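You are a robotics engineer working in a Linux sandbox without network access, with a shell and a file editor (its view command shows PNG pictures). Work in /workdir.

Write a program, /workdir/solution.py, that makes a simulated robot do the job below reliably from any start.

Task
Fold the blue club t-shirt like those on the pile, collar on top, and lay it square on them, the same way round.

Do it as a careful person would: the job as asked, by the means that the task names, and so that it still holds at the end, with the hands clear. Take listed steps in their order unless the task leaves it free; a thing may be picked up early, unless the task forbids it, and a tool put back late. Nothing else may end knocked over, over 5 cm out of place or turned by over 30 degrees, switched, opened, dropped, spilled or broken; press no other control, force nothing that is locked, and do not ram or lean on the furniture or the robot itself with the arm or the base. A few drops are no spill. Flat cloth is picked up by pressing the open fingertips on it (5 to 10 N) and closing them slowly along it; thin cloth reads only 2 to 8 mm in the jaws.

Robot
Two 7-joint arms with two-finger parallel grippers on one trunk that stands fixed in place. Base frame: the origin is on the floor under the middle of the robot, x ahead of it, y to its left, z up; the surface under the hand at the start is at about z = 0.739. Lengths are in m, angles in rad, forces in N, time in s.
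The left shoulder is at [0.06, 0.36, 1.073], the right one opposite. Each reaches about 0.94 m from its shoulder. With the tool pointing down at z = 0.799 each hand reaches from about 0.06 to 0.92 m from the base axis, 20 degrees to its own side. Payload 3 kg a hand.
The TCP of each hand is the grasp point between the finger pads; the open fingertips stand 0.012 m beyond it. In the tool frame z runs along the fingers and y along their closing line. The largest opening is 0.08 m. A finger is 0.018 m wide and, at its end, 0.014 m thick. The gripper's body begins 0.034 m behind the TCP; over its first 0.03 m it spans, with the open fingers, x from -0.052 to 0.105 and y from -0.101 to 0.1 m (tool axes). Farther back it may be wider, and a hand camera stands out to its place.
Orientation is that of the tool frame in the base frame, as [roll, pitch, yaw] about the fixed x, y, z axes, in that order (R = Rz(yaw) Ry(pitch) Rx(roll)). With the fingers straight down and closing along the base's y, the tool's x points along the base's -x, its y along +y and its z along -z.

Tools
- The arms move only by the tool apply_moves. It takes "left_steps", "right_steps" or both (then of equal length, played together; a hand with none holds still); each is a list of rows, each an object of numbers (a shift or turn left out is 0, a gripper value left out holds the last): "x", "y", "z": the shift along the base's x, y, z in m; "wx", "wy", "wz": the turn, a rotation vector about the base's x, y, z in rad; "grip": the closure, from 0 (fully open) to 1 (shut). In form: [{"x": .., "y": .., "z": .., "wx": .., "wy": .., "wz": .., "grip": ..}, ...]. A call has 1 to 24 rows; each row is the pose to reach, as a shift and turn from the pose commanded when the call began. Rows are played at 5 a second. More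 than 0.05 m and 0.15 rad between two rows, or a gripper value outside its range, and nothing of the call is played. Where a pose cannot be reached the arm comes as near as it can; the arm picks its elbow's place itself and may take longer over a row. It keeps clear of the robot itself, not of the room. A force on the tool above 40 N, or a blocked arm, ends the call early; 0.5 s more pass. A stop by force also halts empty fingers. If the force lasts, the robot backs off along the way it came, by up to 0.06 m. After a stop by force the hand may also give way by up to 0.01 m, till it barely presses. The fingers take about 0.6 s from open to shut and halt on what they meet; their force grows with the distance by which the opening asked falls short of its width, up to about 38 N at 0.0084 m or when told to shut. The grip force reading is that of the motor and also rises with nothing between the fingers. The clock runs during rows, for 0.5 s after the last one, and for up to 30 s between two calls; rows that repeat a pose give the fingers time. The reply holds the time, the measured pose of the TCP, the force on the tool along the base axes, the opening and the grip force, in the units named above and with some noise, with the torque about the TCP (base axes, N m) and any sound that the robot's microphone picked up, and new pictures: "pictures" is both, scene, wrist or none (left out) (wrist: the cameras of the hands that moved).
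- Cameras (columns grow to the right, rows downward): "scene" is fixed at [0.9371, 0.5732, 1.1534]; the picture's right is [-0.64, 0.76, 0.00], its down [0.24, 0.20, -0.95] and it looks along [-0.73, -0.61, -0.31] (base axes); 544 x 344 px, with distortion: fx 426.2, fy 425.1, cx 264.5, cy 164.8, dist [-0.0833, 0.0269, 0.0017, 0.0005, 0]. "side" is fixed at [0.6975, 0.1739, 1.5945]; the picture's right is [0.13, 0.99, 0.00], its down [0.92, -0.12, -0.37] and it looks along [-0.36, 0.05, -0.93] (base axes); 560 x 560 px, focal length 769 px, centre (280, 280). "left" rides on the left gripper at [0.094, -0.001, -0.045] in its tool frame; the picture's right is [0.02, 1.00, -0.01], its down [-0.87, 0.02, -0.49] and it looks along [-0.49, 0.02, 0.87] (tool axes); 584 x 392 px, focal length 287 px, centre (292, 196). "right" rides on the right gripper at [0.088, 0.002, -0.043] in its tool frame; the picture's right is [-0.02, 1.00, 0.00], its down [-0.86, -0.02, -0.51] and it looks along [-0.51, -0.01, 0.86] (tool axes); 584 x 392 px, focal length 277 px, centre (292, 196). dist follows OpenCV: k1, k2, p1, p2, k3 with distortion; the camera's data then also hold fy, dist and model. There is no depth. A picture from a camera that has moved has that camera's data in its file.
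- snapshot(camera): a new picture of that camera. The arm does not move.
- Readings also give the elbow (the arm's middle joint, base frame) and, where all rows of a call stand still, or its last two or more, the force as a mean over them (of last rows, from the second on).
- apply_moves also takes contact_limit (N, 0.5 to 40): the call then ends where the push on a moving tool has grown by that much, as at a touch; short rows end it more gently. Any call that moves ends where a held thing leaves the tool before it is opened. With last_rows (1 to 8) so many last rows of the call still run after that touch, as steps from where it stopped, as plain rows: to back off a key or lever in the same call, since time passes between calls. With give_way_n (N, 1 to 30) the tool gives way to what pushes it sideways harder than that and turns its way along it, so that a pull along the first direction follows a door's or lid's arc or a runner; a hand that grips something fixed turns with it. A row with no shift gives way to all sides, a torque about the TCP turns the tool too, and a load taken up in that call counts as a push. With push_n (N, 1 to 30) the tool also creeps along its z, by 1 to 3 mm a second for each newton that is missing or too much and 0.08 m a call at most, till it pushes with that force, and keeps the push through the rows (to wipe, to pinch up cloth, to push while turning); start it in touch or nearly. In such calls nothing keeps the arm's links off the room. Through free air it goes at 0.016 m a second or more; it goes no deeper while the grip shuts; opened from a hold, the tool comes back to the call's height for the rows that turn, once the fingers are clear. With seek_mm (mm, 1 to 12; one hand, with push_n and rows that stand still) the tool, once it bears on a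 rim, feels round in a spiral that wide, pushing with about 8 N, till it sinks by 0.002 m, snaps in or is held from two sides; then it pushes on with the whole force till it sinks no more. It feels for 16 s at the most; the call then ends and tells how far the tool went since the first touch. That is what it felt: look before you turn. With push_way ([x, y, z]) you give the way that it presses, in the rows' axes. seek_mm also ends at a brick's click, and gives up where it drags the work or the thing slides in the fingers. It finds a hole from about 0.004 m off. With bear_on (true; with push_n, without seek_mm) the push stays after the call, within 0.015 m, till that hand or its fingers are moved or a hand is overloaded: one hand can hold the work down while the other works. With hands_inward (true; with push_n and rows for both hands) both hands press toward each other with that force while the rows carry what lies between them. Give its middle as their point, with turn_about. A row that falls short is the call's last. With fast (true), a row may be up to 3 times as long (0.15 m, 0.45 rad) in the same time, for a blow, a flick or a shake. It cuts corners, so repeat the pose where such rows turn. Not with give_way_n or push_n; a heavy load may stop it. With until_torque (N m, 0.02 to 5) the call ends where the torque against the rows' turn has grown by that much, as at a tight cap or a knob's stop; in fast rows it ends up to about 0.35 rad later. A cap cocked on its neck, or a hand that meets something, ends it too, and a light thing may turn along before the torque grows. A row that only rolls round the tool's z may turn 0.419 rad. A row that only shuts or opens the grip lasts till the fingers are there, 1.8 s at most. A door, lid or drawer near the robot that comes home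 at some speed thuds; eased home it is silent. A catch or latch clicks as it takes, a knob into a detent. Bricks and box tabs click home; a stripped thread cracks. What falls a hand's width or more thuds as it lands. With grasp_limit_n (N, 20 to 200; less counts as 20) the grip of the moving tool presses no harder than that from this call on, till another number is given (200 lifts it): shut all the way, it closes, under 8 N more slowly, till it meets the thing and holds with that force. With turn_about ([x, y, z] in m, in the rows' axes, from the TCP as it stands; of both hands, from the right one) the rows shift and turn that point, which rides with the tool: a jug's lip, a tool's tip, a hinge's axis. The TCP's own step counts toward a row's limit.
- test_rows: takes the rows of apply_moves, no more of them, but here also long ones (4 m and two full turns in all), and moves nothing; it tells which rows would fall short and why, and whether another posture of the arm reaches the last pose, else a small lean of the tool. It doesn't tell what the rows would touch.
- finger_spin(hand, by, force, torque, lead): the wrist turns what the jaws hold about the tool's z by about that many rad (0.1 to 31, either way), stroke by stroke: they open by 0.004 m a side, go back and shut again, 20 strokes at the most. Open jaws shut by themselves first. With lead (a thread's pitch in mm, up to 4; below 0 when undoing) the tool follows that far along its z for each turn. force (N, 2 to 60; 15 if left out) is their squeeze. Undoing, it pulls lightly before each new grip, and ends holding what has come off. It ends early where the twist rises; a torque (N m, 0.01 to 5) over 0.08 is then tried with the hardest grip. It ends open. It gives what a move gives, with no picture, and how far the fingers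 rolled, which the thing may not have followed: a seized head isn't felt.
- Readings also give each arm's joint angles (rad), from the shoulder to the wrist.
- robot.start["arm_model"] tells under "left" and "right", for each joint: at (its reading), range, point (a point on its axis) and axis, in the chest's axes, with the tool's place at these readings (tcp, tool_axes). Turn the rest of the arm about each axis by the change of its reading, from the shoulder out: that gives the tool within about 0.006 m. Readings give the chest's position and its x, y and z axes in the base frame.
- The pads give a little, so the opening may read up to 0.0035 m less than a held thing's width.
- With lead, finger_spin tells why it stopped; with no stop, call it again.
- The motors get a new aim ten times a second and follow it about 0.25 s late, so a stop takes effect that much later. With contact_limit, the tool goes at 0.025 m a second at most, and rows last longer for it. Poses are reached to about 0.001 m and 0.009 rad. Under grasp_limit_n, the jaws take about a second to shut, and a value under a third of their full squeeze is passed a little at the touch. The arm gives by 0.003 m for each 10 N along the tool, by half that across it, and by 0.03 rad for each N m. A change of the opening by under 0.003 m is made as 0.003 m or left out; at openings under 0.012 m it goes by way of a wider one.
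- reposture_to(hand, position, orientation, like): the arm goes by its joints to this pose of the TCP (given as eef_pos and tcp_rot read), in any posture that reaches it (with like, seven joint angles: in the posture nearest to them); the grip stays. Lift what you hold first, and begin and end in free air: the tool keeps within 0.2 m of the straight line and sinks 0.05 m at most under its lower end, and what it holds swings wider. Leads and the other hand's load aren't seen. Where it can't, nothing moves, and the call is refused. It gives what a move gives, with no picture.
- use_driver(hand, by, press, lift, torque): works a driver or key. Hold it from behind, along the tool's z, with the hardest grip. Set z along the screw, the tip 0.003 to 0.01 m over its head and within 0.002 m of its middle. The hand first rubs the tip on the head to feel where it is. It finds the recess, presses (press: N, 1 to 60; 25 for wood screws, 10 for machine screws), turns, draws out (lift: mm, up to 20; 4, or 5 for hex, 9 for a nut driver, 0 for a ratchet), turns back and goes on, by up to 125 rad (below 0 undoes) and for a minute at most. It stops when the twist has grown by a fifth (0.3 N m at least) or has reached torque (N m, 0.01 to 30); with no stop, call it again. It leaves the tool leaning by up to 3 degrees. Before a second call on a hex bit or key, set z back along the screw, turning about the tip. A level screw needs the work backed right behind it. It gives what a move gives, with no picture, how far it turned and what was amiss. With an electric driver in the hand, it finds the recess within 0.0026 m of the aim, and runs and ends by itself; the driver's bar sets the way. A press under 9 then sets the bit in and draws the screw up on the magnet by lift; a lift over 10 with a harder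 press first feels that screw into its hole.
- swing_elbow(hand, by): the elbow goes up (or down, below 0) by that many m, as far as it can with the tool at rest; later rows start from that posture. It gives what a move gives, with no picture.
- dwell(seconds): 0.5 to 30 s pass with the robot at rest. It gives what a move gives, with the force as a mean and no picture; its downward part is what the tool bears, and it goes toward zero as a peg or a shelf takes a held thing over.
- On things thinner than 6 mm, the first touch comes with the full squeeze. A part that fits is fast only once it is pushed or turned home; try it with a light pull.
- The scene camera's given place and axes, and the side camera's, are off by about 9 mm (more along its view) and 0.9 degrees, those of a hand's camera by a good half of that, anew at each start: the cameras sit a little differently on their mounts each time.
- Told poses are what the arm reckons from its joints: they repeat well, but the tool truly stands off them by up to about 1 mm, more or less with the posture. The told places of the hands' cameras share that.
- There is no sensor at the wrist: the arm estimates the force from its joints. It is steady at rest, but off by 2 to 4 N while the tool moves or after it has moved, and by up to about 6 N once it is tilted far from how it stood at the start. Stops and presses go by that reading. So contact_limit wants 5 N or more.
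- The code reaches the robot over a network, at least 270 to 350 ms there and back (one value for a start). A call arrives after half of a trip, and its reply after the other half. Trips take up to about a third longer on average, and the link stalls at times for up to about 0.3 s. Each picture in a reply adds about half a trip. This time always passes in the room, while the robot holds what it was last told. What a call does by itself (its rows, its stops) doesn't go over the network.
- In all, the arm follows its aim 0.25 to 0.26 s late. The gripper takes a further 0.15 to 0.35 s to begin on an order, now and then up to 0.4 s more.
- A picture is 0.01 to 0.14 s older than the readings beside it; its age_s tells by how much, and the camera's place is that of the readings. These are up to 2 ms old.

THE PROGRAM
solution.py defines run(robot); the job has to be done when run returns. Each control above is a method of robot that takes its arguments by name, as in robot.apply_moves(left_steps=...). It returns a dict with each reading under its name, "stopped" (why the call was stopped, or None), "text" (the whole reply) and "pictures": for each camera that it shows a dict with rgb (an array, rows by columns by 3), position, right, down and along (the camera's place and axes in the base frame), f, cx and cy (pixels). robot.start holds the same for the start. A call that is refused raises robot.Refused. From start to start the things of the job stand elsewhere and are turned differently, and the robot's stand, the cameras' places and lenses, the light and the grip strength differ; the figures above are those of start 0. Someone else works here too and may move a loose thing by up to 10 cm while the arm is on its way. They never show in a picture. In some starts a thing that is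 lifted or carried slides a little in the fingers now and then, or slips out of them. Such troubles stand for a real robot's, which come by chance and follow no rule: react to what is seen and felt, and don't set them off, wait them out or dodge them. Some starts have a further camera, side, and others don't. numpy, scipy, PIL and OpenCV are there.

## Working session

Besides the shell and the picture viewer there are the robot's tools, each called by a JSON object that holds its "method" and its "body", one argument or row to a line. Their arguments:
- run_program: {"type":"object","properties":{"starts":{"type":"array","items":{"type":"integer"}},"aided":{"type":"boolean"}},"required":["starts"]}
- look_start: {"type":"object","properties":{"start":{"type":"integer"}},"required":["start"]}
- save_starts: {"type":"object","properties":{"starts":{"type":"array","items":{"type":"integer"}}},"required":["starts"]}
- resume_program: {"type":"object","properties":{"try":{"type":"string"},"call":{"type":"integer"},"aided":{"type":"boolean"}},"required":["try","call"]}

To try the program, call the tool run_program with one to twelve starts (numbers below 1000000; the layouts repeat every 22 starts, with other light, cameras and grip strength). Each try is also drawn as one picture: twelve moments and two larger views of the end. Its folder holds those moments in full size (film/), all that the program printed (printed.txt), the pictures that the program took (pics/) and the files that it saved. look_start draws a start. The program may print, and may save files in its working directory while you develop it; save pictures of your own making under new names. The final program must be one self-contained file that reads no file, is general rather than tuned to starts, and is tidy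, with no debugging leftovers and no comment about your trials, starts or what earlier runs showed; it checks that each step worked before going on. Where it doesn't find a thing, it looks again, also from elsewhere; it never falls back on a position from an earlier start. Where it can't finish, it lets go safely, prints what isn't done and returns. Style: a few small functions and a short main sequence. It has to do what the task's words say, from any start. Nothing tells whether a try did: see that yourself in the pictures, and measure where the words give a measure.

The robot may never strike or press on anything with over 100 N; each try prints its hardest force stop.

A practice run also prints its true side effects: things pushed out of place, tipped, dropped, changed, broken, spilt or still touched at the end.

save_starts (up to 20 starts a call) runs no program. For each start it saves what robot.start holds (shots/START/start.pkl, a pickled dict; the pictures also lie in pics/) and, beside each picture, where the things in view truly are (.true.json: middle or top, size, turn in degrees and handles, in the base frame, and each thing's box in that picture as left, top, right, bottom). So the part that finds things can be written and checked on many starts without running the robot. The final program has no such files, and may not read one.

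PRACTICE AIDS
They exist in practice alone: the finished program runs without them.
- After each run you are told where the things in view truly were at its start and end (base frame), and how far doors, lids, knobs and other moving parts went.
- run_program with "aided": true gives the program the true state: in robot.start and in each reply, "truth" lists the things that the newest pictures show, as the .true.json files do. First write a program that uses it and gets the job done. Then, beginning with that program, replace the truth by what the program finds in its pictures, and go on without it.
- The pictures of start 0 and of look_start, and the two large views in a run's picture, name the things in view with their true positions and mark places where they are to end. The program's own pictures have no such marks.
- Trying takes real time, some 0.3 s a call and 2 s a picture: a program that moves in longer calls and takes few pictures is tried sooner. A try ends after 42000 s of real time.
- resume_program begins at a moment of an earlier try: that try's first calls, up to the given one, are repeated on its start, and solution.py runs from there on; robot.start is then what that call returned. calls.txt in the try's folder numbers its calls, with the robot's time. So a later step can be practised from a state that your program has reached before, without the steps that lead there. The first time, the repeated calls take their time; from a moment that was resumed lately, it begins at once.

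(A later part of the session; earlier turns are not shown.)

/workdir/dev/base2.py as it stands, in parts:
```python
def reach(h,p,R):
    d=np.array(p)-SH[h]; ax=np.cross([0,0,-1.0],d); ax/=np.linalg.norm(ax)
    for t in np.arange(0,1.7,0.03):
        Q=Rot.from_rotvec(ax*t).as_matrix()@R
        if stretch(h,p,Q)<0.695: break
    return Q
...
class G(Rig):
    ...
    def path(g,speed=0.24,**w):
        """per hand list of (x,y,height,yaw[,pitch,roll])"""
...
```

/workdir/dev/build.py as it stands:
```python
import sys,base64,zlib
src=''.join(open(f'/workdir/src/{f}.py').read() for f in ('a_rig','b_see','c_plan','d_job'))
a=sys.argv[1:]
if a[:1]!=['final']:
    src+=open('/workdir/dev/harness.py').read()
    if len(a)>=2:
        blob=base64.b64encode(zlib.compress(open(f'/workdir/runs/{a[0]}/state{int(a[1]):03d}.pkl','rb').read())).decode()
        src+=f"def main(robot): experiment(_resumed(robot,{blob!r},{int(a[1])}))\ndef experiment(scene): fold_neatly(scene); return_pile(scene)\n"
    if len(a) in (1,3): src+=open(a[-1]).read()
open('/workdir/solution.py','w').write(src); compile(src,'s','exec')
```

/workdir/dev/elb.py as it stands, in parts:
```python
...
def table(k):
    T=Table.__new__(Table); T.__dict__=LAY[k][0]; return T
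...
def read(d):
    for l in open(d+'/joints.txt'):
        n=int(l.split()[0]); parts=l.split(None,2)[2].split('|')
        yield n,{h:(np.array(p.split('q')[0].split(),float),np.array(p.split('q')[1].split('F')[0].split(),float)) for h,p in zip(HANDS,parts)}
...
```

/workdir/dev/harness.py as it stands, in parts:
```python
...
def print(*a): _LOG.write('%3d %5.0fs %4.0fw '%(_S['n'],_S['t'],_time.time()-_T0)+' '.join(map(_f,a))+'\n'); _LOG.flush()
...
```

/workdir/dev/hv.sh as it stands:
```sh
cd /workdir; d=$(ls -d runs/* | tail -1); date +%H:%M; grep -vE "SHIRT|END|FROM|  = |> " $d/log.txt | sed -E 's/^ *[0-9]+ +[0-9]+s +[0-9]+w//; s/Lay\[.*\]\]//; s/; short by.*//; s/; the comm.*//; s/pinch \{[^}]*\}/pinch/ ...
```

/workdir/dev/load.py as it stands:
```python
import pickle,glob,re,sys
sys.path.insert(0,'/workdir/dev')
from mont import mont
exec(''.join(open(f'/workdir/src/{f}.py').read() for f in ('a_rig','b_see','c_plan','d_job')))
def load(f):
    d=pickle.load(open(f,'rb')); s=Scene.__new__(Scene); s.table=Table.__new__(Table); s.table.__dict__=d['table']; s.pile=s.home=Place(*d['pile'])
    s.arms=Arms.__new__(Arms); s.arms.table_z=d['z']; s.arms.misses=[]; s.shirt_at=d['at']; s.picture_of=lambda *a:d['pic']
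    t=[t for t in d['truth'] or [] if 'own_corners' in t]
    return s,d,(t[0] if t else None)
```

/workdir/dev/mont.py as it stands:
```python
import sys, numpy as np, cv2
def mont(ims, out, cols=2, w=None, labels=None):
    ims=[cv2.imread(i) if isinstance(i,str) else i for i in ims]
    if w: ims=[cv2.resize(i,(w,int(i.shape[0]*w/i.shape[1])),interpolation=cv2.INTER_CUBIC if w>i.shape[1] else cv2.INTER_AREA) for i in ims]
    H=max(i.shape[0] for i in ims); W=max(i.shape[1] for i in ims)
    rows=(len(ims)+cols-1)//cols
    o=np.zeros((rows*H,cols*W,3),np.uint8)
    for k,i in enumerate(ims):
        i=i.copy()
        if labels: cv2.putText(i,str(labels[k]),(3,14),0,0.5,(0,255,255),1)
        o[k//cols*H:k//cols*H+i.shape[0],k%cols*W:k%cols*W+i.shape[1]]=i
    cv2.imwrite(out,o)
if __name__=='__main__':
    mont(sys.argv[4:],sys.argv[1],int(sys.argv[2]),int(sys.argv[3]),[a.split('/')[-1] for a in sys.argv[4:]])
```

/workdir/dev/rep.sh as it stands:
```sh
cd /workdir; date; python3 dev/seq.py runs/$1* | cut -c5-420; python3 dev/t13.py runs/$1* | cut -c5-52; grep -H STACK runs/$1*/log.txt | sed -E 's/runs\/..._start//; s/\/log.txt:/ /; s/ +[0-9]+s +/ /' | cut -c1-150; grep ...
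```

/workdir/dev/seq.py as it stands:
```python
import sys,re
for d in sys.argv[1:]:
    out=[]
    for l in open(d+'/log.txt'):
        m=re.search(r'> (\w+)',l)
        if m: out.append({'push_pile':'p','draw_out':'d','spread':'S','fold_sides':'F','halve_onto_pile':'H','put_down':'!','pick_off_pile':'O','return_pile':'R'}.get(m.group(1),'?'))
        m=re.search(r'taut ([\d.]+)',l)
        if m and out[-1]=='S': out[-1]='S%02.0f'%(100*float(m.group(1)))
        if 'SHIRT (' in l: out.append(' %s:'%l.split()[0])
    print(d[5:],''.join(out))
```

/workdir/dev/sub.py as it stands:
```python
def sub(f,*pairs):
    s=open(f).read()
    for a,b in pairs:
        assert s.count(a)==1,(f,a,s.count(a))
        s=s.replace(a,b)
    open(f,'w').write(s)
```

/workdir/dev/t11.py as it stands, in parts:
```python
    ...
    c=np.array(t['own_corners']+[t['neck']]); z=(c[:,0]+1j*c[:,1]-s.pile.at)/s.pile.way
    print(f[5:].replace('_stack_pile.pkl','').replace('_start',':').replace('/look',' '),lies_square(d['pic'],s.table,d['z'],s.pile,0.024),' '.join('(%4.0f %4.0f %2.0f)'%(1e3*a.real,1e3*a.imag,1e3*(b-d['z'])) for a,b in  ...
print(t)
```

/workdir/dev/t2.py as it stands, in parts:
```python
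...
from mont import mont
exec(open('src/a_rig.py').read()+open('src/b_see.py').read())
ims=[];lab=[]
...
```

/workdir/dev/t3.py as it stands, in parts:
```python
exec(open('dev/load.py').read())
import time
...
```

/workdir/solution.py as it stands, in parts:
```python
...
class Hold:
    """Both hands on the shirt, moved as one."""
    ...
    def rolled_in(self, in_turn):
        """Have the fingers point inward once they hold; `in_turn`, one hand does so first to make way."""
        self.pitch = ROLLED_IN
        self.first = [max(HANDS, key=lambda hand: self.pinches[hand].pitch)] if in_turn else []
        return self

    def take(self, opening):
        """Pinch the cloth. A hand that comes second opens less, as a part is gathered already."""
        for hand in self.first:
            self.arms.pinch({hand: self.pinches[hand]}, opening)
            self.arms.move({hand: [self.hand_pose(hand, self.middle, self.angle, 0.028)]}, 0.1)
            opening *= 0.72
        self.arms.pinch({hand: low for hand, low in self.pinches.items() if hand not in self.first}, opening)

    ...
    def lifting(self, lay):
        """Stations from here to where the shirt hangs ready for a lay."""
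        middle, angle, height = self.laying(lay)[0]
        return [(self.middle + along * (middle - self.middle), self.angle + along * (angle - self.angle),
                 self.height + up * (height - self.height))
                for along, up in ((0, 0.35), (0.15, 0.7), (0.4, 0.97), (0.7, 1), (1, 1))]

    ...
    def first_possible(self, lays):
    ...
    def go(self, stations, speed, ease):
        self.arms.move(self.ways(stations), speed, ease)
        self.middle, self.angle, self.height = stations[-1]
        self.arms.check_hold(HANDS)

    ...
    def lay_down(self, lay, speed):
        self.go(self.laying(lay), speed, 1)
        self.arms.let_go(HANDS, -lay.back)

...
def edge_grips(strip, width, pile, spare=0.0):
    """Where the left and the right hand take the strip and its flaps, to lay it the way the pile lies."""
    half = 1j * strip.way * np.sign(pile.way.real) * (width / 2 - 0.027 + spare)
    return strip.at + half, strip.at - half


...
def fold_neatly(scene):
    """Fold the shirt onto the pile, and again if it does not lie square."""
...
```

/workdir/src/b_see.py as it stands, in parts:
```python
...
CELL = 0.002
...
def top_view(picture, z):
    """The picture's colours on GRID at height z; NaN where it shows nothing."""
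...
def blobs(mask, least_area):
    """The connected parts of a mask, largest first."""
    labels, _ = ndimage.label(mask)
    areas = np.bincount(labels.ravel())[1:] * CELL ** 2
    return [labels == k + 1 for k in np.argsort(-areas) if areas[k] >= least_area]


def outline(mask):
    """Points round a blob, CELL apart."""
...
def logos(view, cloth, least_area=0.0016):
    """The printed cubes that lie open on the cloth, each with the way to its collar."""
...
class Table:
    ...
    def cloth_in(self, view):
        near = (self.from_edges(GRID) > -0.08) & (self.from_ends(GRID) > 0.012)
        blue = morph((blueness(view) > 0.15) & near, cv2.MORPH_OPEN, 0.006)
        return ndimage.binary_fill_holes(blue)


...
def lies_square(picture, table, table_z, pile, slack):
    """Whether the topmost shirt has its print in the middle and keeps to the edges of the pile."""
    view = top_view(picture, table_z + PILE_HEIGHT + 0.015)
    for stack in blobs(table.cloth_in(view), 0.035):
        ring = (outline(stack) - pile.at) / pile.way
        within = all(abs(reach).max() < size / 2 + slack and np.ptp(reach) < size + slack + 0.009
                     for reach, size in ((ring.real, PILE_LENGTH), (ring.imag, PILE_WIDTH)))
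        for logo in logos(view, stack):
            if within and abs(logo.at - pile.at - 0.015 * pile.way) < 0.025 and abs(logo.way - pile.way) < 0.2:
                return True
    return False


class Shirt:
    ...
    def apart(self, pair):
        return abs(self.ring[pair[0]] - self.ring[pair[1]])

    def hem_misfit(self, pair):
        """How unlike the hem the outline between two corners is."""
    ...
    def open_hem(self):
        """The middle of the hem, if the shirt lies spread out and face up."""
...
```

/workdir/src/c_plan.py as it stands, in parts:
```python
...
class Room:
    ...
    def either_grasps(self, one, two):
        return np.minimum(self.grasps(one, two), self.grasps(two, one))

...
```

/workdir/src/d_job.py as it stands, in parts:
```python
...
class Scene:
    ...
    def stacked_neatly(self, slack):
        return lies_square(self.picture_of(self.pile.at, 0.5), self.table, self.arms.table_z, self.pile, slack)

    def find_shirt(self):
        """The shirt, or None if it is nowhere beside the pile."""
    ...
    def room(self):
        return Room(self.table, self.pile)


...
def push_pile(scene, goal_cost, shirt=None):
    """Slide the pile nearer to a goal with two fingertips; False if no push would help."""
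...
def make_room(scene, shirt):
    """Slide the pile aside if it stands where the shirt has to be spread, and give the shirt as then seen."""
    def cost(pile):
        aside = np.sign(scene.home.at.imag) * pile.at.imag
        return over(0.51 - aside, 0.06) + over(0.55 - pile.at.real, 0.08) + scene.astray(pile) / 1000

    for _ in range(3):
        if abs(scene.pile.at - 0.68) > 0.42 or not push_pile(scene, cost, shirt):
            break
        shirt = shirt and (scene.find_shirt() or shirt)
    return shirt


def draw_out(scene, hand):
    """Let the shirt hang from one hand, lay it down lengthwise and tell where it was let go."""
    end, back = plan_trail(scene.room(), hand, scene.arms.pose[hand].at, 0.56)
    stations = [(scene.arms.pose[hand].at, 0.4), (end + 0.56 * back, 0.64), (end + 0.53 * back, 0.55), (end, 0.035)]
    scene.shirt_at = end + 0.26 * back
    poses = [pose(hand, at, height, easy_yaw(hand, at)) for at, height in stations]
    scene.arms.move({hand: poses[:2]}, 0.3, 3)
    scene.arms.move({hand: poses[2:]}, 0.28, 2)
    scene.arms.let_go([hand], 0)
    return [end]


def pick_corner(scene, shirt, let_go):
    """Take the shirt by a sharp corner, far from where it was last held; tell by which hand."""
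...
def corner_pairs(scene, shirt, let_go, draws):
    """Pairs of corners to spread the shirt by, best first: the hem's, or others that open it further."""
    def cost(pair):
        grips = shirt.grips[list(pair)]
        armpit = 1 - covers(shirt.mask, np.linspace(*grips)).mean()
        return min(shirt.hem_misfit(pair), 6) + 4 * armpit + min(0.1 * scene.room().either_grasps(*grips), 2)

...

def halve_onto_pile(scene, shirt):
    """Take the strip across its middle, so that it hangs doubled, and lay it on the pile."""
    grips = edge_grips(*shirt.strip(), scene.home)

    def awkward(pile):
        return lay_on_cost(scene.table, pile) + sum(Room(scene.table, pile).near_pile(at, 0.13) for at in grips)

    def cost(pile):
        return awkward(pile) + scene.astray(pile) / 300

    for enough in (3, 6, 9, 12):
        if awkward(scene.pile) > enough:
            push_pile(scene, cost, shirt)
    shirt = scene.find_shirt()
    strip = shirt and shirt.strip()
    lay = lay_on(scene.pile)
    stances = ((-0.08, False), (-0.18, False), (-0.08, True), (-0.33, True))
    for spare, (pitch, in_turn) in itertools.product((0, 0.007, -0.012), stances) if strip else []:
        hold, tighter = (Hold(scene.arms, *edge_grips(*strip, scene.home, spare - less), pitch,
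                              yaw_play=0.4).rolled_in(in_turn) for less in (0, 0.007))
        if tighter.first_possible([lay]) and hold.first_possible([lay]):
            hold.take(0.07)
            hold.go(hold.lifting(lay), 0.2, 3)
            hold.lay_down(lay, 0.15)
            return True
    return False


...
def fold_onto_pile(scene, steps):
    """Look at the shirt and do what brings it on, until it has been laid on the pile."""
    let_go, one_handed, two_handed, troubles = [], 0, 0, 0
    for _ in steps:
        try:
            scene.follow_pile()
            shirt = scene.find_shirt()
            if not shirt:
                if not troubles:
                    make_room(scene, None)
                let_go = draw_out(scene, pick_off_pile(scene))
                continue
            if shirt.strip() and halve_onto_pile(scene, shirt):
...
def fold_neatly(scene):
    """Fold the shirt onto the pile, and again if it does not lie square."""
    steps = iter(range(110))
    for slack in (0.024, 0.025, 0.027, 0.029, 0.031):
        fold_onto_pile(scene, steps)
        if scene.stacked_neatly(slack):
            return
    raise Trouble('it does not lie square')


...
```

```bash
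cd /workdir; sh dev/rep.sh 059; python3 dev/t8.py runs/059* | cut -c10-140
```

```text
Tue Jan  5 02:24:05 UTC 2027
start26  28:d 45:d 61:S55 81:S51 102:S31 121:S32 139:F 165:Hpp 190:Rpp
start27  28:p 43:d 60:d 76:d 93:S55 116:S32 136:S31 155:F 176:Hpp 202:Rpp
start29  28:p 42:d 58:d 74:S32 94:F 114:Hp 129:pOd 189:d 205:d 221:S48 242:S30 262:S28
start34  28:d 44:d 60:d 76:d 92:d 108:S55 130:S50 150:S31 169:S31 193:S41 218:S49
start36  28:p 43:p 57:pd 74:pd 90:pd 106:pS39 133:pd 149:pd 166:pd 182:pd 198:pd 214:pS50 238:pS32
start38  27:p 42:d 58:d 74:S51 95:S55 119:S31 139:S31 158:F 179:Hp 194:Rpppp
start41  27:d 43:d 59:S55 80:S48 104:S31 123:S31 143:d 159:S55 183:S41 203:S47
start42  27:d 43:d 59:S55 81:S32 101:d 117:S55 140:S!d 164:S55 188:S49 209:S31
start44  27:p 41:d 57:d 73:d 89:S51 111:S31 130:F 150:Hp 165:Rp
start46  27:d 43:d 59:d 75:S55 98:S32 121:S31 140:F 160:Hp 175:Rp
start50  27:p 41:d 57:d 73:S51 94:S49 119:S55 144:S50 165:S32 185:S31 205:S31 224:S28 244:d 260:S55
start53  28:p 43:d 59:d 75:d 91:d 107:d 123:S55 147:S50 169:S31 188:F 210:Hp 225:Rp
26 165 bow   0   7 span0 0.245 pull  5.6  6.4  5
44 150 bow   1   6 span0 0.392 pull  0.5  2.1 -0
38 179 bow   3  11 span0 0.376 pull  2.8  0.7  0
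29 114 bow   4  17 span0 0.391 pull  7.1  2.1  2
53 210 bow   8  19 span0 0.400 pull  1.4  1.4 -0
46 160 bow   8   6 span0 0.391 pull  2.8  0.0  2
27 176 bow  12   8 span0 0.367 pull 10.0  5.0  2
26 207 5703w STACK True -0.120 0.128 -0.104 0.107 W [0.199 0.201 0.205 0.206] fill 0.917 [P[(0.019,0.004) 1]] [0.084]
26 234 6169w STACK True -0.117 0.131 -0.106 0.104 W [0.200 0.201 0.205 0.206] fill 0.922 [P[(0.019,0.001) 2]] [0.083]
27 219 5799w STACK True -0.120 0.124 -0.112 0.118 W [0.201 0.203 0.228 0.221] fill 0.867 [P[(0.005,-0.014) 1]] [0.087]
27 246 6121w STACK True -0.114 0.129 -0.110 0.120 W [0.201 0.202 0.227 0.224] fill 0.865 [P[(0.009,-0.012) 2]] [0.087]
29 146 3684w STACK False -0.123 0.115 -0.106 0.127 W [0.208 0.220 0.231 0.203] fill 0.898 [P[(-0.002,-0.004) 6]] [0.085]
38 212 5708w STACK True -0.126 0.120 -0.105 0.104 W [0.198 0.202 0.207 0.203] fill 0.927 [P[(-0.001,-0.003) 1]] [0.086]
38 265 6259w STACK True -0.121 0.125 -0.106 0.103 W [0.198 0.204 0.207 0.205] fill 0.925 [P[(0.004,-0.003) -2]] [0.086]
44 182 5384w STACK True -0.119 0.123 -0.106 0.114 W [0.202 0.206 0.217 0.219] fill 0.912 [P[(0.017,0.012) 3]] [0.080]
44 198 5746w STACK True -0.117 0.124 -0.109 0.110 W [0.204 0.206 0.217 0.219] fill 0.916 [P[(0.019,0.009) 3]] [0.080]
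46 192 5470w STACK True -0.125 0.126 -0.106 0.108 W [0.197 0.206 0.212 0.210] fill 0.899 [P[(0.021,0.006) 4]] [0.085]
46 208 5747w STACK True -0.121 0.130 -0.107 0.108 W [0.198 0.205 0.212 0.211] fill 0.899 [P[(0.025,0.007) 3]] [0.085]
53 243 6159w STACK True -0.125 0.122 -0.116 0.114 W [0.201 0.208 0.222 0.226] fill 0.862 [P[(0.006,-0.010) -0]] [0.089]
53 258 6216w STACK True -0.116 0.132 -0.107 0.121 W [0.199 0.204 0.219 0.227] fill 0.868 [P[(0.014,-0.006) 4]] [0.089]
38 230    stopped: stopped in row 12 (right hand): the force on the tool changed by as much as was asked; the commanded pose now l
38 243    stopped: stopped in row 8 (right hand): the force on the tool changed by as much as was asked; the commanded pose now li
42 152    stopped: stopped in row 1 (left hand): the held thing left the tool; the commanded pose is now the measured one
42 157 Trying again: stopped in row 1 (left hand): the held thing left the tool; the commanded pose is now the measured one
26    165 back  130 -100  106 |  -97  107 |  -95  100 | hem  -63   94 ptp 0.208 len -0.370 0.118 fill 0.91 True
27    176 back  130  -96  110 |  -84  121 |  -90  116 | hem  -58   99 ptp 0.220 len -0.355 0.119 fill 0.90 True
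29    114 back -135 -102  106 |  -94  115 |  -94   97 | hem  -25   52 ptp 0.217 len -0.347 0.116 fill 0.89 True
38    179 back  135  -99  103 |  -94  107 |  -94   89 | hem  -42   16 ptp 0.206 len -0.342 0.114 fill 0.92 True
44    150 back  -50  -98  105 |  -93  114 |  -90  112 | hem  -49   56 ptp 0.212 len -0.374 0.111 fill 0.93 True
46    160 back  -45 -102   98 |  -92  110 |  -85  108 | hem -107   70 ptp 0.212 len -0.369 0.107 fill 0.91 True
53    210 back  -45 -116  102 | -105  102 | -111   77 | hem  -53  -15 ptp 0.221 len -0.346 0.113 fill 0.86 True
```

```bash
cd /workdir; python3 dev/looks.py 7 270 0.165 runs/059_start{26/look233,27/look245,29/look145,38/look264,44/look197,46/look207,53/look257}*stack*; cp v/m.png v/a.png; python3 dev/looks.py 7 270 0.36 runs/059_start34/look{150,169,193}_shirt.pkl runs/059_start41/look{104,123,143}_shirt.pkl runs/059_start42/look101_shirt.pkl runs/059_start50/look{165,185,205,224,244}_shirt.pkl runs/059_start29/look{242,262}_shirt.pkl; python3 -c "
import cv2,numpy as np; cv2.imwrite('v/m.png',np.vstack([cv2.imread('v/a.png'),cv2.imread('v/m.png')]))"; grep -E "PILE|push_pile" runs/059_start36/log.txt | cut -c1-100 | grep PILE
```

```text
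 22    48s   37w PILE P[(0.625,-0.191) 46] true [P[(0.623,-0.190) 48] P[(0.635,-0.188) 45]] z 0.739
 40   103s   93w PILE P[(0.685,-0.404) -8] true [P[(0.683,-0.403) -7] P[(0.696,-0.404) -6]] z 0.739
 54   134s  117w PILE P[(0.679,-0.414) -10] true [P[(0.678,-0.413) -9] P[(0.690,-0.413) -9]] z 0.739
```

View /workdir/v/m.png

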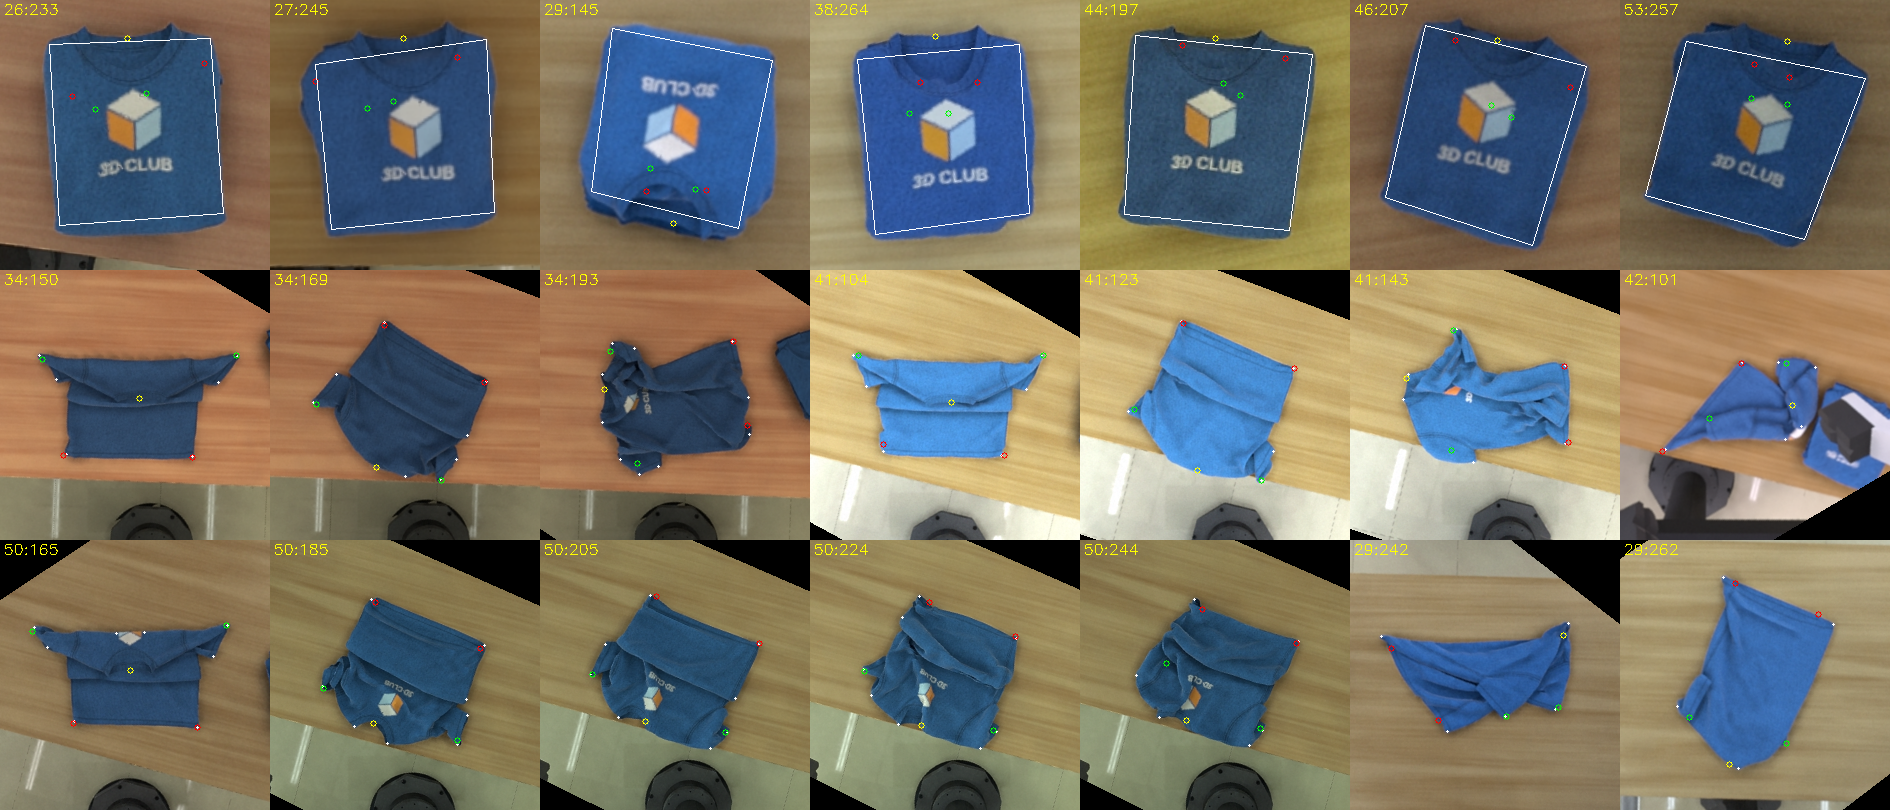

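```bash
cd /workdir; f(){ awk -v a=$2 -v b=$3 '$1>=a&&$1<=b' runs/$1/log.txt | sed -E 's/ +[0-9]+s +[0-9]+w//; s/([0-9])00([] ])/\1\2/g' | grep -vE "  = |> " | cut -c1-190; }; f 059_start34 150 193; echo; f 059_start41 123 143; echo; f 047_start34 104 143; echo; f 059_start50 165 205
```

```text
150 SHIRT (0.720,0.081) area 0.098 up False hem 0.574 long 0.527 open None strip None 0.570
152   lay Lay[(0.820,0.100) line -30 back 150 [0.280 0.528]] span 0.305
157   pinch {l:[(0.600,0.249) 0.025 -1.578 -0.120] r:[(0.597,-0.062) 0.025 1.564 -0.120]} {l:[3.0 31.1] r:[3.5 42.8]} [0.015 0.015]
159   taut 0.310 {l:[3.0 31.5] r:[3.5 42.7]}
169 SHIRT (0.723,0.156) area 0.113 up False hem 1.403 long 0.465 open None strip None 0.640
171   lay Lay[(0.820,0.050) line -25 back 155 [0.280 0.528]] span 0.257
177   pinch {l:[(0.541,0.064) 0.025 -0.425 -0.120] r:[(0.777,-0.043) 0.025 2.717 0.060]} {l:[4.1 43.1] r:[3.5 42.9]} [0.016 0.015]
181   taut 0.310 {l:[3.8 43.1] r:[3.5 42.3]}
182   lay Lay[(0.880,0.000) line 0 back 180 [0.340 0.528]] span 0.310
193 SHIRT (0.749,-0.000) area 0.101 up True hem 5.567 long 0.439 open None strip None 0.580

123 SHIRT (0.728,0.114) area 0.120 up False hem 1.083 long 0.475 open None strip None 0.670
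125   lay Lay[(0.840,0.075) line -20 back 160 [0.280 0.528]] span 0.278
130   pinch {l:[(0.543,-0.007) 0.025 -0.254 -0.120] r:[(0.811,-0.077) 0.025 2.987 0.150]} {l:[4.1 7.8] r:[4.1 20.3]} [0.015 0.015]
133   taut 0.310 {l:[4.1 7.6] r:[4.1 20.2]}
143 SHIRT (0.717,0.133) area 0.099 up True hem 8.157 long 0.459 open None strip None 0.560

104 SHIRT (0.760,0.092) area 0.084 up False hem 0.967 long 0.530 open None strip None 0.510
106   lay Lay[(0.820,0.100) line -30 back 150 [0.280 0.528]] span 0.302
111   pinch {l:[(0.656,0.242) 0.025 -1.546 -0.120] r:[(0.663,-0.067) 0.025 1.596 -0.120]} {l:[3.5 42.9] r:[3.5 41.8]} [0.015 0.015]
114   taut 0.321 {l:[3.5 43.0] r:[3.5 41.4]}
124 SHIRT (0.729,0.164) area 0.104 up True hem 0.497 long 0.458 open None strip None 0.600
126   lay Lay[(0.820,0.100) line -30 back 150 [0.280 0.528]] span 0.305
131   pinch {l:[(0.901,0.219) 0.025 -3.306 0.6] r:[(0.761,-0.049) 0.025 1.035 -0.120]} {l:[3.5 43.1] r:[3.5 36.2]} [0.017 0.015]
133   taut 0.310 {l:[3.5 42.9] r:[3.5 35.9]}
143 SHIRT (0.734,0.176) area 0.103 up True hem 0.936 long 0.434 open P[(0.870,0.095) 148] strip None 0.590

165 SHIRT (0.743,-0.029) area 0.093 up False hem 0.554 long 0.514 open None strip None 0.550
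167   lay Lay[(0.820,0.025) line -25 back 155 [0.280 0.528]] span 0.300
172   pinch {l:[(0.632,0.121) 0.025 -1.616 -0.120] r:[(0.619,-0.185) 0.025 1.526 -0.120]} {l:[3.8 23.4] r:[3.8 30.9]} [0.015 0.015]
175   taut 0.320 {l:[3.8 23.8] r:[3.8 30.8]}
185 SHIRT (0.733,0.076) area 0.112 up True hem 2.616 long 0.449 open None strip None 0.620
187   lay Lay[(0.820,0.025) line -25 back 155 [0.280 0.528]] span 0.297
193   pinch {l:[(0.898,0.162) 0.025 -3.354 0.6] r:[(0.803,-0.120) 0.025 1.188 -0.120]} {l:[2.2 36.1] r:[2.9 34.3]} [0.017 0.015]
195   taut 0.310 {l:[2.2 36.5] r:[2.9 33.8]}
205 SHIRT (0.699,0.093) area 0.111 up True hem 0.928 long 0.455 open None strip None 0.620
```

```bash
cd /workdir; ls runs/059_start26/film runs/059_start26/pics | tr '\n' ' ' | cut -c1-900; cat dev/ends.py; python3 -c "
import cv2; print(cv2.imread('runs/059_start26/film.png').shape)"
```

```text
runs/059_start26/film: 00_0s.png 01_26s.png 02_52s.png 03_92s.png 04_126s.png 05_161s.png 06_215s.png 07_266s.png 08_334s.png 09_466s.png 10_555s.png 11_640s.png  runs/059_start26/pics: 000_left.json 000_left.png 000_right.json 000_right.png 000_scene.json 000_scene.png 000_side.json 000_side.png 005_left.json 005_left.png 006_right.json 006_right.png 009_left.json 009_left.png 010_right.json 010_right.png 012_left.json 012_left.png 013_right.json 013_right.png 029_right.json 029_right.png 033_right.json 033_right.png 037_left.json 037_left.png 057_right.json 057_right.png 061_left.json 061_left.png 078_right.json 078_right.png 082_right.json 082_right.png 103_right.json 103_right.png 107_left.json 107_left.png 128_right.json 128_right.png 132_left.json 132_left.png 150_right.json 150_right.png 154_right.json 154_right.png 171_right.json 171_right.png 175_left.json 175_left.png 200_right
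import sys,cv2
sys.path.insert(0,'dev')
from mont import mont
mont([cv2.imread(d+'/film.png')[600:] for d in sys.argv[3:]],'v/e.png',int(sys.argv[1]),int(sys.argv[2]),[d[5:] for d in sys.argv[3:]])
(1000, 1280, 3)
```

```bash
cd /workdir; cat > dev/prof.py <<'E'
import sys,cv2,numpy as np
sys.path.insert(0,'dev'); from mont import mont
from scipy import ndimage
ims=[]
for f in sys.argv[2:]:
    a=cv2.imread(f); b=a.astype(float); m=(b[...,0]-b[...,2])/(b[...,0]+b[...,2]+10)>0.3; m[:a.shape[0]//2-30]=0
    l,n=ndimage.label(m); k=np.bincount(l.ravel())[1:].argmax()+1 if n else 0; y,x=ndimage.center_of_mass(l==k)
    ims.append(cv2.resize(cv2.getRectSubPix(a,(160,80),(float(x),float(y))),None,fx=3,fy=3,interpolation=cv2.INTER_CUBIC))
mont(ims,'v/m.png',int(sys.argv[1]),None,[f[5:16] for f in sys.argv[2:]])
E
python3 dev/prof.py 3 runs/053*/side*stack.png runs/054*/side*stack.png runs/058*/side*stack.png runs/059_start{26/side206,27/side218,29/side145,38/side211,44/side181,46/side191}_stack.png
```

```text
(no output)
```

View /workdir/v/m.png

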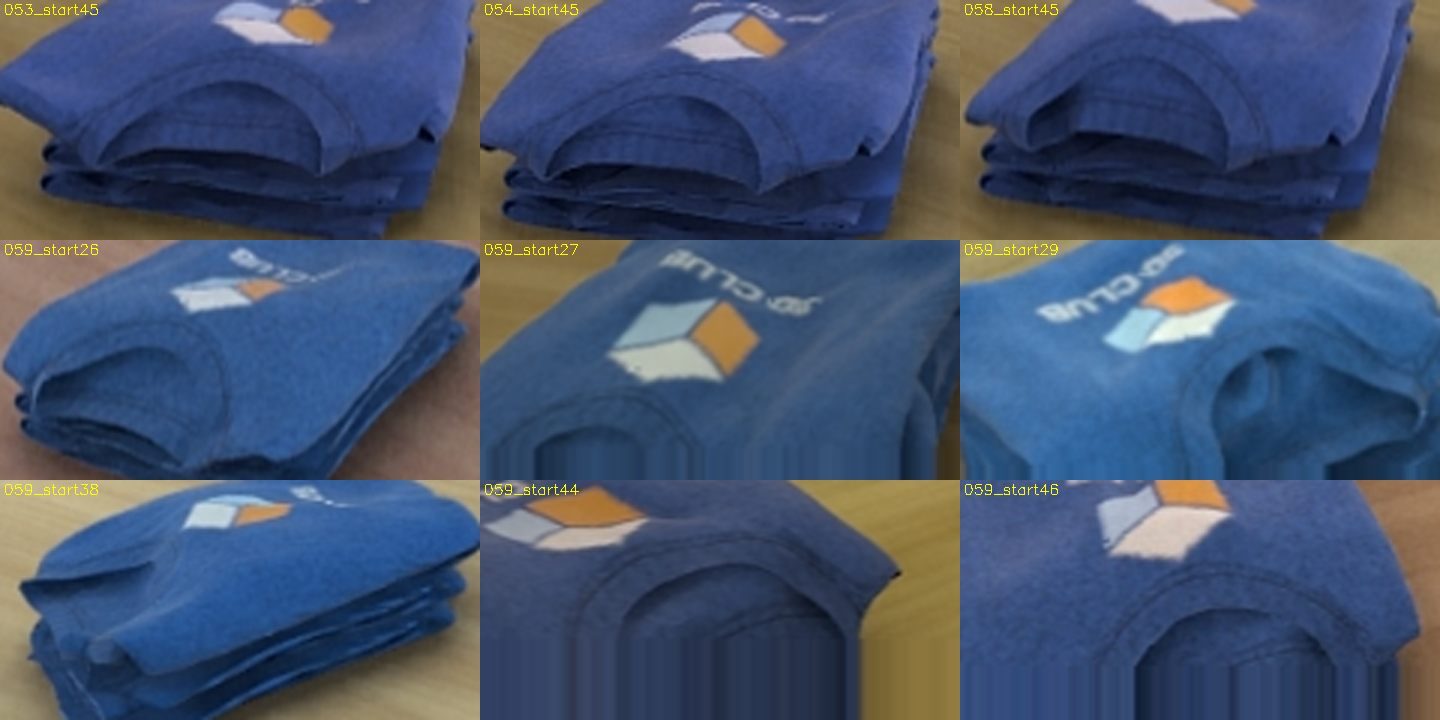

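```bash
cd /workdir; cat > dev/t14.py <<'E'
exec(open('dev/load.py').read())
for dd in sys.argv[1:]:
    lg=[]; on=False
    for l in open(dd+'/log.txt'):
        if '> ' in l: on='spread' in l
        if on and '  = [' in l: lg=[complex(float(a),float(b)) for a,b in re.findall(r'\((-?[\d.]+),(-?[\d.]+)\)',l)]
        if 'SHIRT (' in l:
            if len(lg)==2 and abs(lg[0]-lg[1])<0.36:
                n=int(l.split()[0]); s,d,t=load('%s/look%03d_shirt.pkl'%(dd,n)); sh=s.find_shirt()
                if not sh.open_hem():
                    H=[complex(*q[:2]) for q in t['own_corners'][:2]]
                    P=corner_pairs(s,sh,lg,0)
                    near=lambda p,Q:abs(sh.ring[list(p),None]-np.array(Q)).min(0).max()
                    tag=lambda p:('H' if near(p,H)<0.05 else '-')+('L' if near(p,lg)<0.08 else '-')
                    if P and tag(P[0])!='HL': print(dd[5:],n,'%.3f'%sh.area,sh.face_up,' | '.join('%s m%.1f g%.0f d%.2f'%(tag(p),min(sh.hem_misfit(p),9),min(s.room().either_grasps(*sh.grips[list(p)]),999),sh.apart(p)) for p in P[:3]))
            lg=[]
E
python3 dev/t14.py runs/059* runs/047* runs/044* 2>&1 | sed 's/_start/:/'
cat > dev/t15.py <<'E'
exec(open('dev/load.py').read())
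for f in sys.argv[1:]:
    s,d,t=load(f); v=top_view(d['pic'],d['z']+0.057); b=blobs(s.table.cloth_in(v),0.035)[0]; g=(outline(b)-s.pile.at)/s.pile.way
    fill=b.sum()*CELL**2/np.prod(cv2.minAreaRect(np.c_[g.real,g.imag].astype('f4'))[1])
    st=[]
    for w in (1j,-1j,-1):
        r=g/w; side=r.real[(r.real>0.05)&(abs(r.imag)<0.085)]; st.append(r.real.max()-np.median(side))
    print(f[5:].replace('_stack_pile.pkl','').replace('_start',':').replace('/look',' '),'fill %.3f box %.3f ptp %.3f %.3f'%(fill,b.sum()*CELL**2/np.ptp(g.real)/np.ptp(g.imag),np.ptp(g.real),np.ptp(g.imag)),np.round(np.array(st)*1e3),[int(lies_square(d['pic'],s.table,d['z'],s.pile,k)) for k in (.024,.027,.031)])
E
python3 dev/t15.py runs/05*/look*stack* runs/047_start{23/look205,34/look219,50/look235,51/look202,55/look178}*stack*
```

```text
059:34 169 0.113 False -- m2.8 g4 d0.29 | -- m2.8 g4 d0.29 | HL m1.4 g66 d0.31
059:34 193 0.101 True -- m9.0 g0 d0.35 | -- m9.0 g36 d0.36
059:41 123 0.120 False -- m1.4 g8 d0.31 | -- m1.4 g8 d0.31 | HL m1.1 g120 d0.32
047:46 315 0.109 False H- m0.8 g0 d0.32 | -- m9.0 g0 d0.45 | -- m9.0 g8 d0.42
044:23 307 0.107 False H- m2.1 g0 d0.33 | -- m9.0 g0 d0.50 | -- m3.2 g122 d0.37
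044:23 327 0.164 False -- m3.2 g5 d0.32 | HL m2.4 g35 d0.33 | -- m9.0 g17 d0.49
044:23 347 0.150 True -L m1.8 g5 d0.33 | H- m2.2 g7 d0.33 | -- m9.0 g13 d0.46
044:23 365 0.144 True H- m1.6 g1 d0.33 | H- m1.6 g1 d0.33 | -L m2.8 g4 d0.31
044:25 157 0.104 True -- m4.9 g0 d0.35 | -- m9.0 g30 d0.43 | -- m9.0 g32 d0.37
044:25 180 0.089 False H- m1.6 g0 d0.31
044:26 406 0.126 False -L m0.4 g2 d0.33 | -- m9.0 g1 d0.51 | -- m9.0 g15 d0.46
044:26 425 0.127 True -L m1.7 g9 d0.33 | -- m9.0 g1 d0.43 | -- m9.0 g15 d0.46
044:26 445 0.131 True -L m0.3 g10 d0.34 | -- m9.0 g0 d0.51 | -- m9.0 g18 d0.42
044:26 464 0.128 True -L m1.1 g4 d0.34 | -- m9.0 g0 d0.50 | -- m9.0 g8 d0.42
044:29 195 0.143 True H- m0.6 g2 d0.33 | -L m1.7 g12 d0.35 | -- m9.0 g6 d0.47
044:41 251 0.094 False -L m1.7 g36 d0.32
044:41 272 0.098 True -L m1.0 g124 d0.32
044:41 291 0.096 True H- m1.2 g3 d0.32 | -L m1.1 g6 d0.33 | -- m2.8 g440 d0.33
050:52 240 fill 0.914 box 0.883 ptp 0.252 0.211 [6. 2. 6.] [1, 1, 1]
051:52 240 fill 0.861 box 0.835 ptp 0.253 0.231 [17.  3.  7.] [0, 0, 1]
052:52 239 fill 0.878 box 0.870 ptp 0.249 0.235 [13.  2.  3.] [0, 0, 0]
053:45 261 fill 0.870 box 0.870 ptp 0.248 0.232 [ 7. 14.  3.] [1, 1, 1]
054:45 263 fill 0.904 box 0.903 ptp 0.244 0.216 [6. 5. 3.] [1, 1, 1]
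056:52 238 fill 0.913 box 0.888 ptp 0.247 0.212 [10.  3.  4.] [1, 1, 1]
057:45 259 fill 0.911 box 0.904 ptp 0.247 0.209 [6. 3. 2.] [1, 1, 1]
058:45 262 fill 0.923 box 0.919 ptp 0.245 0.201 [3. 3. 4.] [1, 1, 1]
059:26 206 fill 0.917 box 0.912 ptp 0.247 0.210 [2. 7. 2.] [1, 1, 1]
059:26 233 fill 0.922 box 0.918 ptp 0.248 0.210 [2. 7. 2.] [1, 1, 1]
059:27 218 fill 0.867 box 0.862 ptp 0.243 0.230 [12.  7.  2.] [1, 1, 1]
059:27 245 fill 0.865 box 0.864 ptp 0.244 0.230 [14.  8.  2.] [1, 1, 1]
059:29 145 fill 0.898 box 0.890 ptp 0.239 0.233 [9. 4. 3.] [0, 1, 1]
059:38 211 fill 0.927 box 0.919 ptp 0.246 0.209 [4. 3. 2.] [1, 1, 1]
059:38 264 fill 0.925 box 0.923 ptp 0.246 0.209 [3. 3. 2.] [1, 1, 1]
059:44 181 fill 0.912 box 0.911 ptp 0.242 0.219 [4. 5. 3.] [1, 1, 1]
059:44 197 fill 0.916 box 0.915 ptp 0.241 0.219 [4. 6. 3.] [1, 1, 1]
059:46 191 fill 0.899 box 0.897 ptp 0.251 0.214 [4. 4. 5.] [1, 1, 1]
059:46 207 fill 0.899 box 0.899 ptp 0.251 0.215 [4. 5. 5.] [1, 1, 1]
059:53 242 fill 0.862 box 0.859 ptp 0.248 0.229 [10.  9.  6.] [1, 1, 1]
059:53 257 fill 0.868 box 0.861 ptp 0.248 0.229 [14.  5.  3.] [1, 1, 1]
047:23 205 fill 0.891 box 0.890 ptp 0.242 0.232 [7. 9. 2.] [1, 1, 1]
047:34 219 fill 0.905 box 0.897 ptp 0.248 0.208 [7. 1. 5.] [1, 1, 1]
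047:50 235 fill 0.833 box 0.827 ptp 0.250 0.227 [12. 10.  6.] [1, 1, 1]
047:51 202 fill 0.912 box 0.911 ptp 0.244 0.223 [4. 7. 2.] [1, 1, 1]
047:55 178 fill 0.902 box 0.896 ptp 0.247 0.210 [8. 2. 5.] [1, 1, 1]
```

```bash
cd /workdir; python3 - <<'E'
exec(open('dev/sub.py').read())
sub('src/d_job.py',('either_grasps(*grips), 2)','either_grasps(*grips), 0.8)'),
('''    """Look at the shirt and do what brings it on, until it has been laid on the pile."""
''','''    """Look at the shirt and do what brings it on, until it lies on the pile; tell at which step that was."""
'''),
('    for _ in steps:\n','    for step in steps:\n'),
('''halve_onto_pile(scene, shirt):
                return
''','''halve_onto_pile(scene, shirt):
                return step
'''),
('''    """Fold the shirt onto the pile, and again if it does not lie square."""
    steps = iter(range(110))
    for slack in (0.024, 0.025, 0.027, 0.029, 0.031):
        fold_onto_pile(scene, steps)
        if scene.stacked_neatly(slack):
''','''    """Fold the shirt onto the pile, and again if it does not lie square. The first folds are judged hardest."""
    steps, step = iter(range(100)), 0
    while step < 60:
        step = fold_onto_pile(scene, steps)
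        if scene.stacked_neatly(np.interp(step, [10, 60], [0.024, 0.031])):
'''),
('''    stances = ((-0.08, False), (-0.18, False), (-0.08, True), (-0.33, True))
    for spare, (pitch, in_turn) in itertools.product((0, 0.007, -0.012), stances) if strip else []:
        hold, tighter = (Hold(scene.arms, *edge_grips(*strip, scene.home, spare - less), pitch,
                              yaw_play=0.4).rolled_in(in_turn) for less in (0, 0.007))
        if tighter.first_possible([lay]) and hold.first_possible([lay]):
            hold.take(0.07)
            hold.go(hold.lifting(lay), 0.2, 3)
            hold.lay_down(lay, 0.15)
            return True
    return False
''','''    hold = strip and halving_hold(scene, strip, lay)
    if not hold:
        return False
    hold.take(0.07)
    hold.go(hold.lifting(lay), 0.2, 3)
    hold.lay_down(lay, 0.15)
    return True
'''),
('''def halve_onto_pile(scene, shirt):
    """Take the strip across its middle, so that it hangs doubled, and lay it on the pile."""
    grips''','''def bring_pile_near(scene, shirt):
    """Slide the pile to where both hands can lay the strip on it."""
    grips'''),
('''            push_pile(scene, cost, shirt)
    shirt = scene.find_shirt()
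''','''            push_pile(scene, cost, shirt)


def halving_hold(scene, strip, lay):
    """A way for both hands to take the strip side by side, with some room left between the arms."""
    stances = ((-0.08, False), (-0.18, False), (-0.08, True), (-0.33, True))
    for spare, (pitch, in_turn) in itertools.product((0, 0.007, -0.012), stances):
        holds = [Hold(scene.arms, *edge_grips(*strip, scene.home, spare - less), pitch, yaw_play=0.4)
                 for less in (0, 0.007)]
        if all(hold.rolled_in(in_turn).first_possible([lay]) for hold in holds):
            return holds[0]
    return None


def halve_onto_pile(scene, shirt):
    """Take the strip across its middle, so that it hangs doubled, and lay it on the pile; False if out of reach."""
    bring_pile_near(scene, shirt)
    shirt = scene.find_shirt()
'''))
sub('src/b_see.py',
('''    """Whether the topmost shirt has its print in the middle and keeps to the edges of the pile."""''',
'''    """Whether the topmost shirt is square, has its print in the middle and keeps to the edges of the pile."""'''),
('''        for logo in logos(view, stack):
            if within and abs(logo.at''','''        square = stack.sum() * CELL ** 2 > (1 - 5 * slack) * np.ptp(ring.real) * np.ptp(ring.imag)
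        for logo in logos(view, stack) if within and square else []:
            if abs(logo.at'''))
E
python3 dev/build.py final; awk 'length>120{print FILENAME":"FNR": "length}' solution.py; python3 -m pyflakes solution.py 2>&1 | head; grep -n -B3 -A1 "^# ----" solution.py | head -40; python3 dev/t15.py runs/059*/look*stack* | cut -c1-12,58-; cat dev/mock.py | head -30; grep -n "^22[6-9]\|^23[0-2]\|^24[0-4]" runs/059_start38/joints.txt | sed -E 's/^[0-9]+:([0-9]+) .*\| /\1 /'
```

```text
python3.13: No module named pyflakes
72-    return 'right' if hand == 'left' else 'left'
73-
74-
75:# ---------------------------------------------------------------- arms
76-
--
407-        self.go(self.laying(lay), speed, 1)
408-        self.arms.let_go(HANDS, -lay.back)
409-
410:# ---------------------------------------------------------------- pictures
411-
--
687-            return None
688-        return Place(self.logo.at + way * (fold + 0.5j * (waist.max() + waist.min())), way), np.ptp(waist)
689-
690:# ---------------------------------------------------------------- where to do things
691-
--
928-    return [(*first.poses(k), first.end(k)) for k in ranked(cost, *first.ends, 5) if cost[k] < 0.9 * goal_cost(pile)]
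929-
930-
931:# ---------------------------------------------------------------- looking
932-
--
1037-        return Room(self.table, self.pile)
1038-
1039-
1040:# ---------------------------------------------------------------- handling
1041-
059:26 206 f] [1, 1, 1]
059:26 233 f] [1, 1, 1]
059:27 218 f 2.] [0, 0, 1]
059:27 245 f 2.] [0, 0, 1]
059:29 145 f] [0, 1, 1]
059:38 211 f] [1, 1, 1]
059:38 264 f] [1, 1, 1]
059:44 181 f] [1, 1, 1]
059:44 197 f] [1, 1, 1]
059:46 191 f] [1, 1, 1]
059:46 207 f] [1, 1, 1]
059:53 242 f 6.] [0, 0, 1]
059:53 257 f 3.] [0, 0, 1]
# kinematic mock: checks code paths and row limits, renders a synthetic table
import pickle,sys,os
os.makedirs('/tmp/mock',exist_ok=True); src=open('/workdir/solution.py').read(); os.chdir('/tmp/mock'); exec(src); SIDE_PICS=False
class R:
    class Refused(Exception): pass
    def __init__(s):
        s.start=pickle.load(open('/workdir/runs/017_start13/start.pkl','rb')); s.now={k:v for k,v in s.start.items() if k not in('pictures','truth')}; s.now['stopped']=None; s.now['text']=''
    def apply_moves(s,fast=False,push_n=None,contact_limit=None,**st):
        n=dict(s.now)
        for k,rows in st.items():
            h=k[:-6]; assert 1<=len(rows)<=24
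            v=np.array([[0]*6]+[[r.get(c,0) for c in ('x','y','z','wx','wy','wz')] for r in rows]); Q=Rotation.from_rotvec(v[:,3:]); m=3 if fast else 1
            if np.linalg.norm(np.diff(v[:,:3],axis=0),axis=1).max()>0.05*m or (Q[1:]*Q[:-1].inv()).magnitude().max()>0.15*m: raise s.Refused('too long')
            n[h+'_eef_pos']=np.array(n[h+'_eef_pos'])+v[-1,:3]; n[h+'_tcp_rot']=(Q[-1]*Rotation.from_euler('xyz',n[h+'_tcp_rot'])).as_euler('xyz')
            n[h+'_force']=[0,0,8 if push_n else 0]
            if push_n: n[h+'_eef_pos'][2]=0.75
            if 'grip' in rows[-1]: n[h+'_width']=max(0.003,0.08*(1-rows[-1]['grip']))
        n['t']+=len(rows)*.2+.85; s.now=n; return n
    def test_rows(s,**k): return dict(text='')
    def snapshot(s,camera): return dict(text='',pictures={camera:pics.pop(0)})
import glob
L=lambda f:pickle.load(open(f,'rb'))[0]
sv=[L(f) for f in sorted(glob.glob('/workdir/runs/017_start13/snap*'))]; P=sv[5]; g=lambda p:L(glob.glob('/workdir/runs/'+p)[0])
st=g('009*/snap*flatstrip*')
pics=sv+[P,sv[4],g('005_start13/snap*strip1*'),g('005_start15/snap*flat*'),g('005_start2/snap*tri*'),g('005_start12/snap*flat*'),g('009*/snap001*'),st,P,P,P,P,st]+[P]*9
run(R()); sys.stdout.write(open('log.txt').read())
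227  0.485 -0.515  0.867 q -0.48  0.14  0.04  2.49  0.75  0.68  0.89 F  -0  -0   1 w 80.1
228  0.486 -0.515  0.813 q -0.55  0.29  0.12  2.46  0.87  0.56  0.76 F   1  -3   1 w 80.1
229  0.485 -0.514  0.754 q -0.55  0.47  0.14  2.40  0.94  0.47  0.65 F   0  -2   1 w 80.1
230  0.537 -0.437  0.758 q -0.41  0.51  0.18  2.32  0.85  0.50  0.73 F  -0  -2  -0 w 80.1
231  0.537 -0.438  0.938 q -0.37  0.05  0.10  2.40  0.62  0.84  1.04 F   1  -2  -1 w 80.1
232  0.380 -0.331  1.088 q  0.11 -0.74 -0.02  2.70 -0.01  1.19 -1.47 F   1  -2   0 w 80.1
240  0.534 -0.462  0.868 q -0.39  0.23  0.08  2.36  0.66  0.74  0.86 F  -1  -3   0 w 80.1
241  0.536 -0.462  0.813 q -0.43  0.37  0.13  2.33  0.69  0.64  0.80 F   1  -2   1 w 80.1
242  0.536 -0.461  0.755 q -0.45  0.53  0.16  2.29  0.76  0.54  0.70 F   1  -2   1 w 80.1
243  0.551 -0.400  0.757 q -0.36  0.53  0.20  2.29  0.76  0.52  0.76 F  -1  -2  -1 w 80.1
244  0.550 -0.400  0.937 q -0.33  0.08  0.13  2.35  0.59  0.86  1.02 F   1  -1  -2 w 80.1
```

```bash
cd /workdir; for f in b_see c_plan; do sed -i '1i\\' src/$f.py; done; python3 - <<'E'
exec(open('dev/load.py').read())
import ast,builtins
src=''.join(open(f'/workdir/src/{f}.py').read() for f in ('a_rig','b_see','c_plan','d_job'))
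T=ast.parse(src); names=[n.id for n in ast.walk(T) if isinstance(n,ast.Name) and isinstance(n.ctx,ast.Load)]+[n.attr for n in ast.walk(T) if isinstance(n,ast.Attribute) and isinstance(n.ctx,ast.Load)]
defs=[n.name for n in ast.walk(T) if isinstance(n,(ast.FunctionDef,ast.ClassDef))]+[n.id for n in ast.walk(T) if isinstance(n,ast.Name) and isinstance(n.ctx,ast.Store)]+[n.attr for n in ast.walk(T) if isinstance(n,ast.Attribute) and isinstance(n.ctx,ast.Store)]
print('unused',set(defs)-set(names))
# dry run of the halving and the outer loop on a saved look
s,d,t=load('runs/047_start50/look210_shirt.pkl'); A=s.arms; log=[]
A.park=lambda:None; n=[0]
def can(w): n[0]+=1; return n[0]>2
A.can=can; A.pinch=lambda p,o:log.append(('pinch',list(p),o)); A.move=lambda *a,**k:log.append('move'); A.check_hold=lambda h:None; A.let_go=lambda *a:log.append('go')
push_pile=lambda *a:False; s.follow_pile=lambda:None; s.stacked_neatly=lambda k:print(k) or True
fold_neatly(s); print(log)
E
python3 dev/build.py final; grep -c "" solution.py; grep -n -B3 "^# ----" solution.py | grep -c "^[0-9]*-$"; cp solution.py /tmp/final_a.py
```

```text
unused {'__init__', '_'}
0.024
[('pinch', ['right'], 0.07), 'move', ('pinch', ['left'], 0.0504), 'move', 'move', 'go']
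1315
10
```

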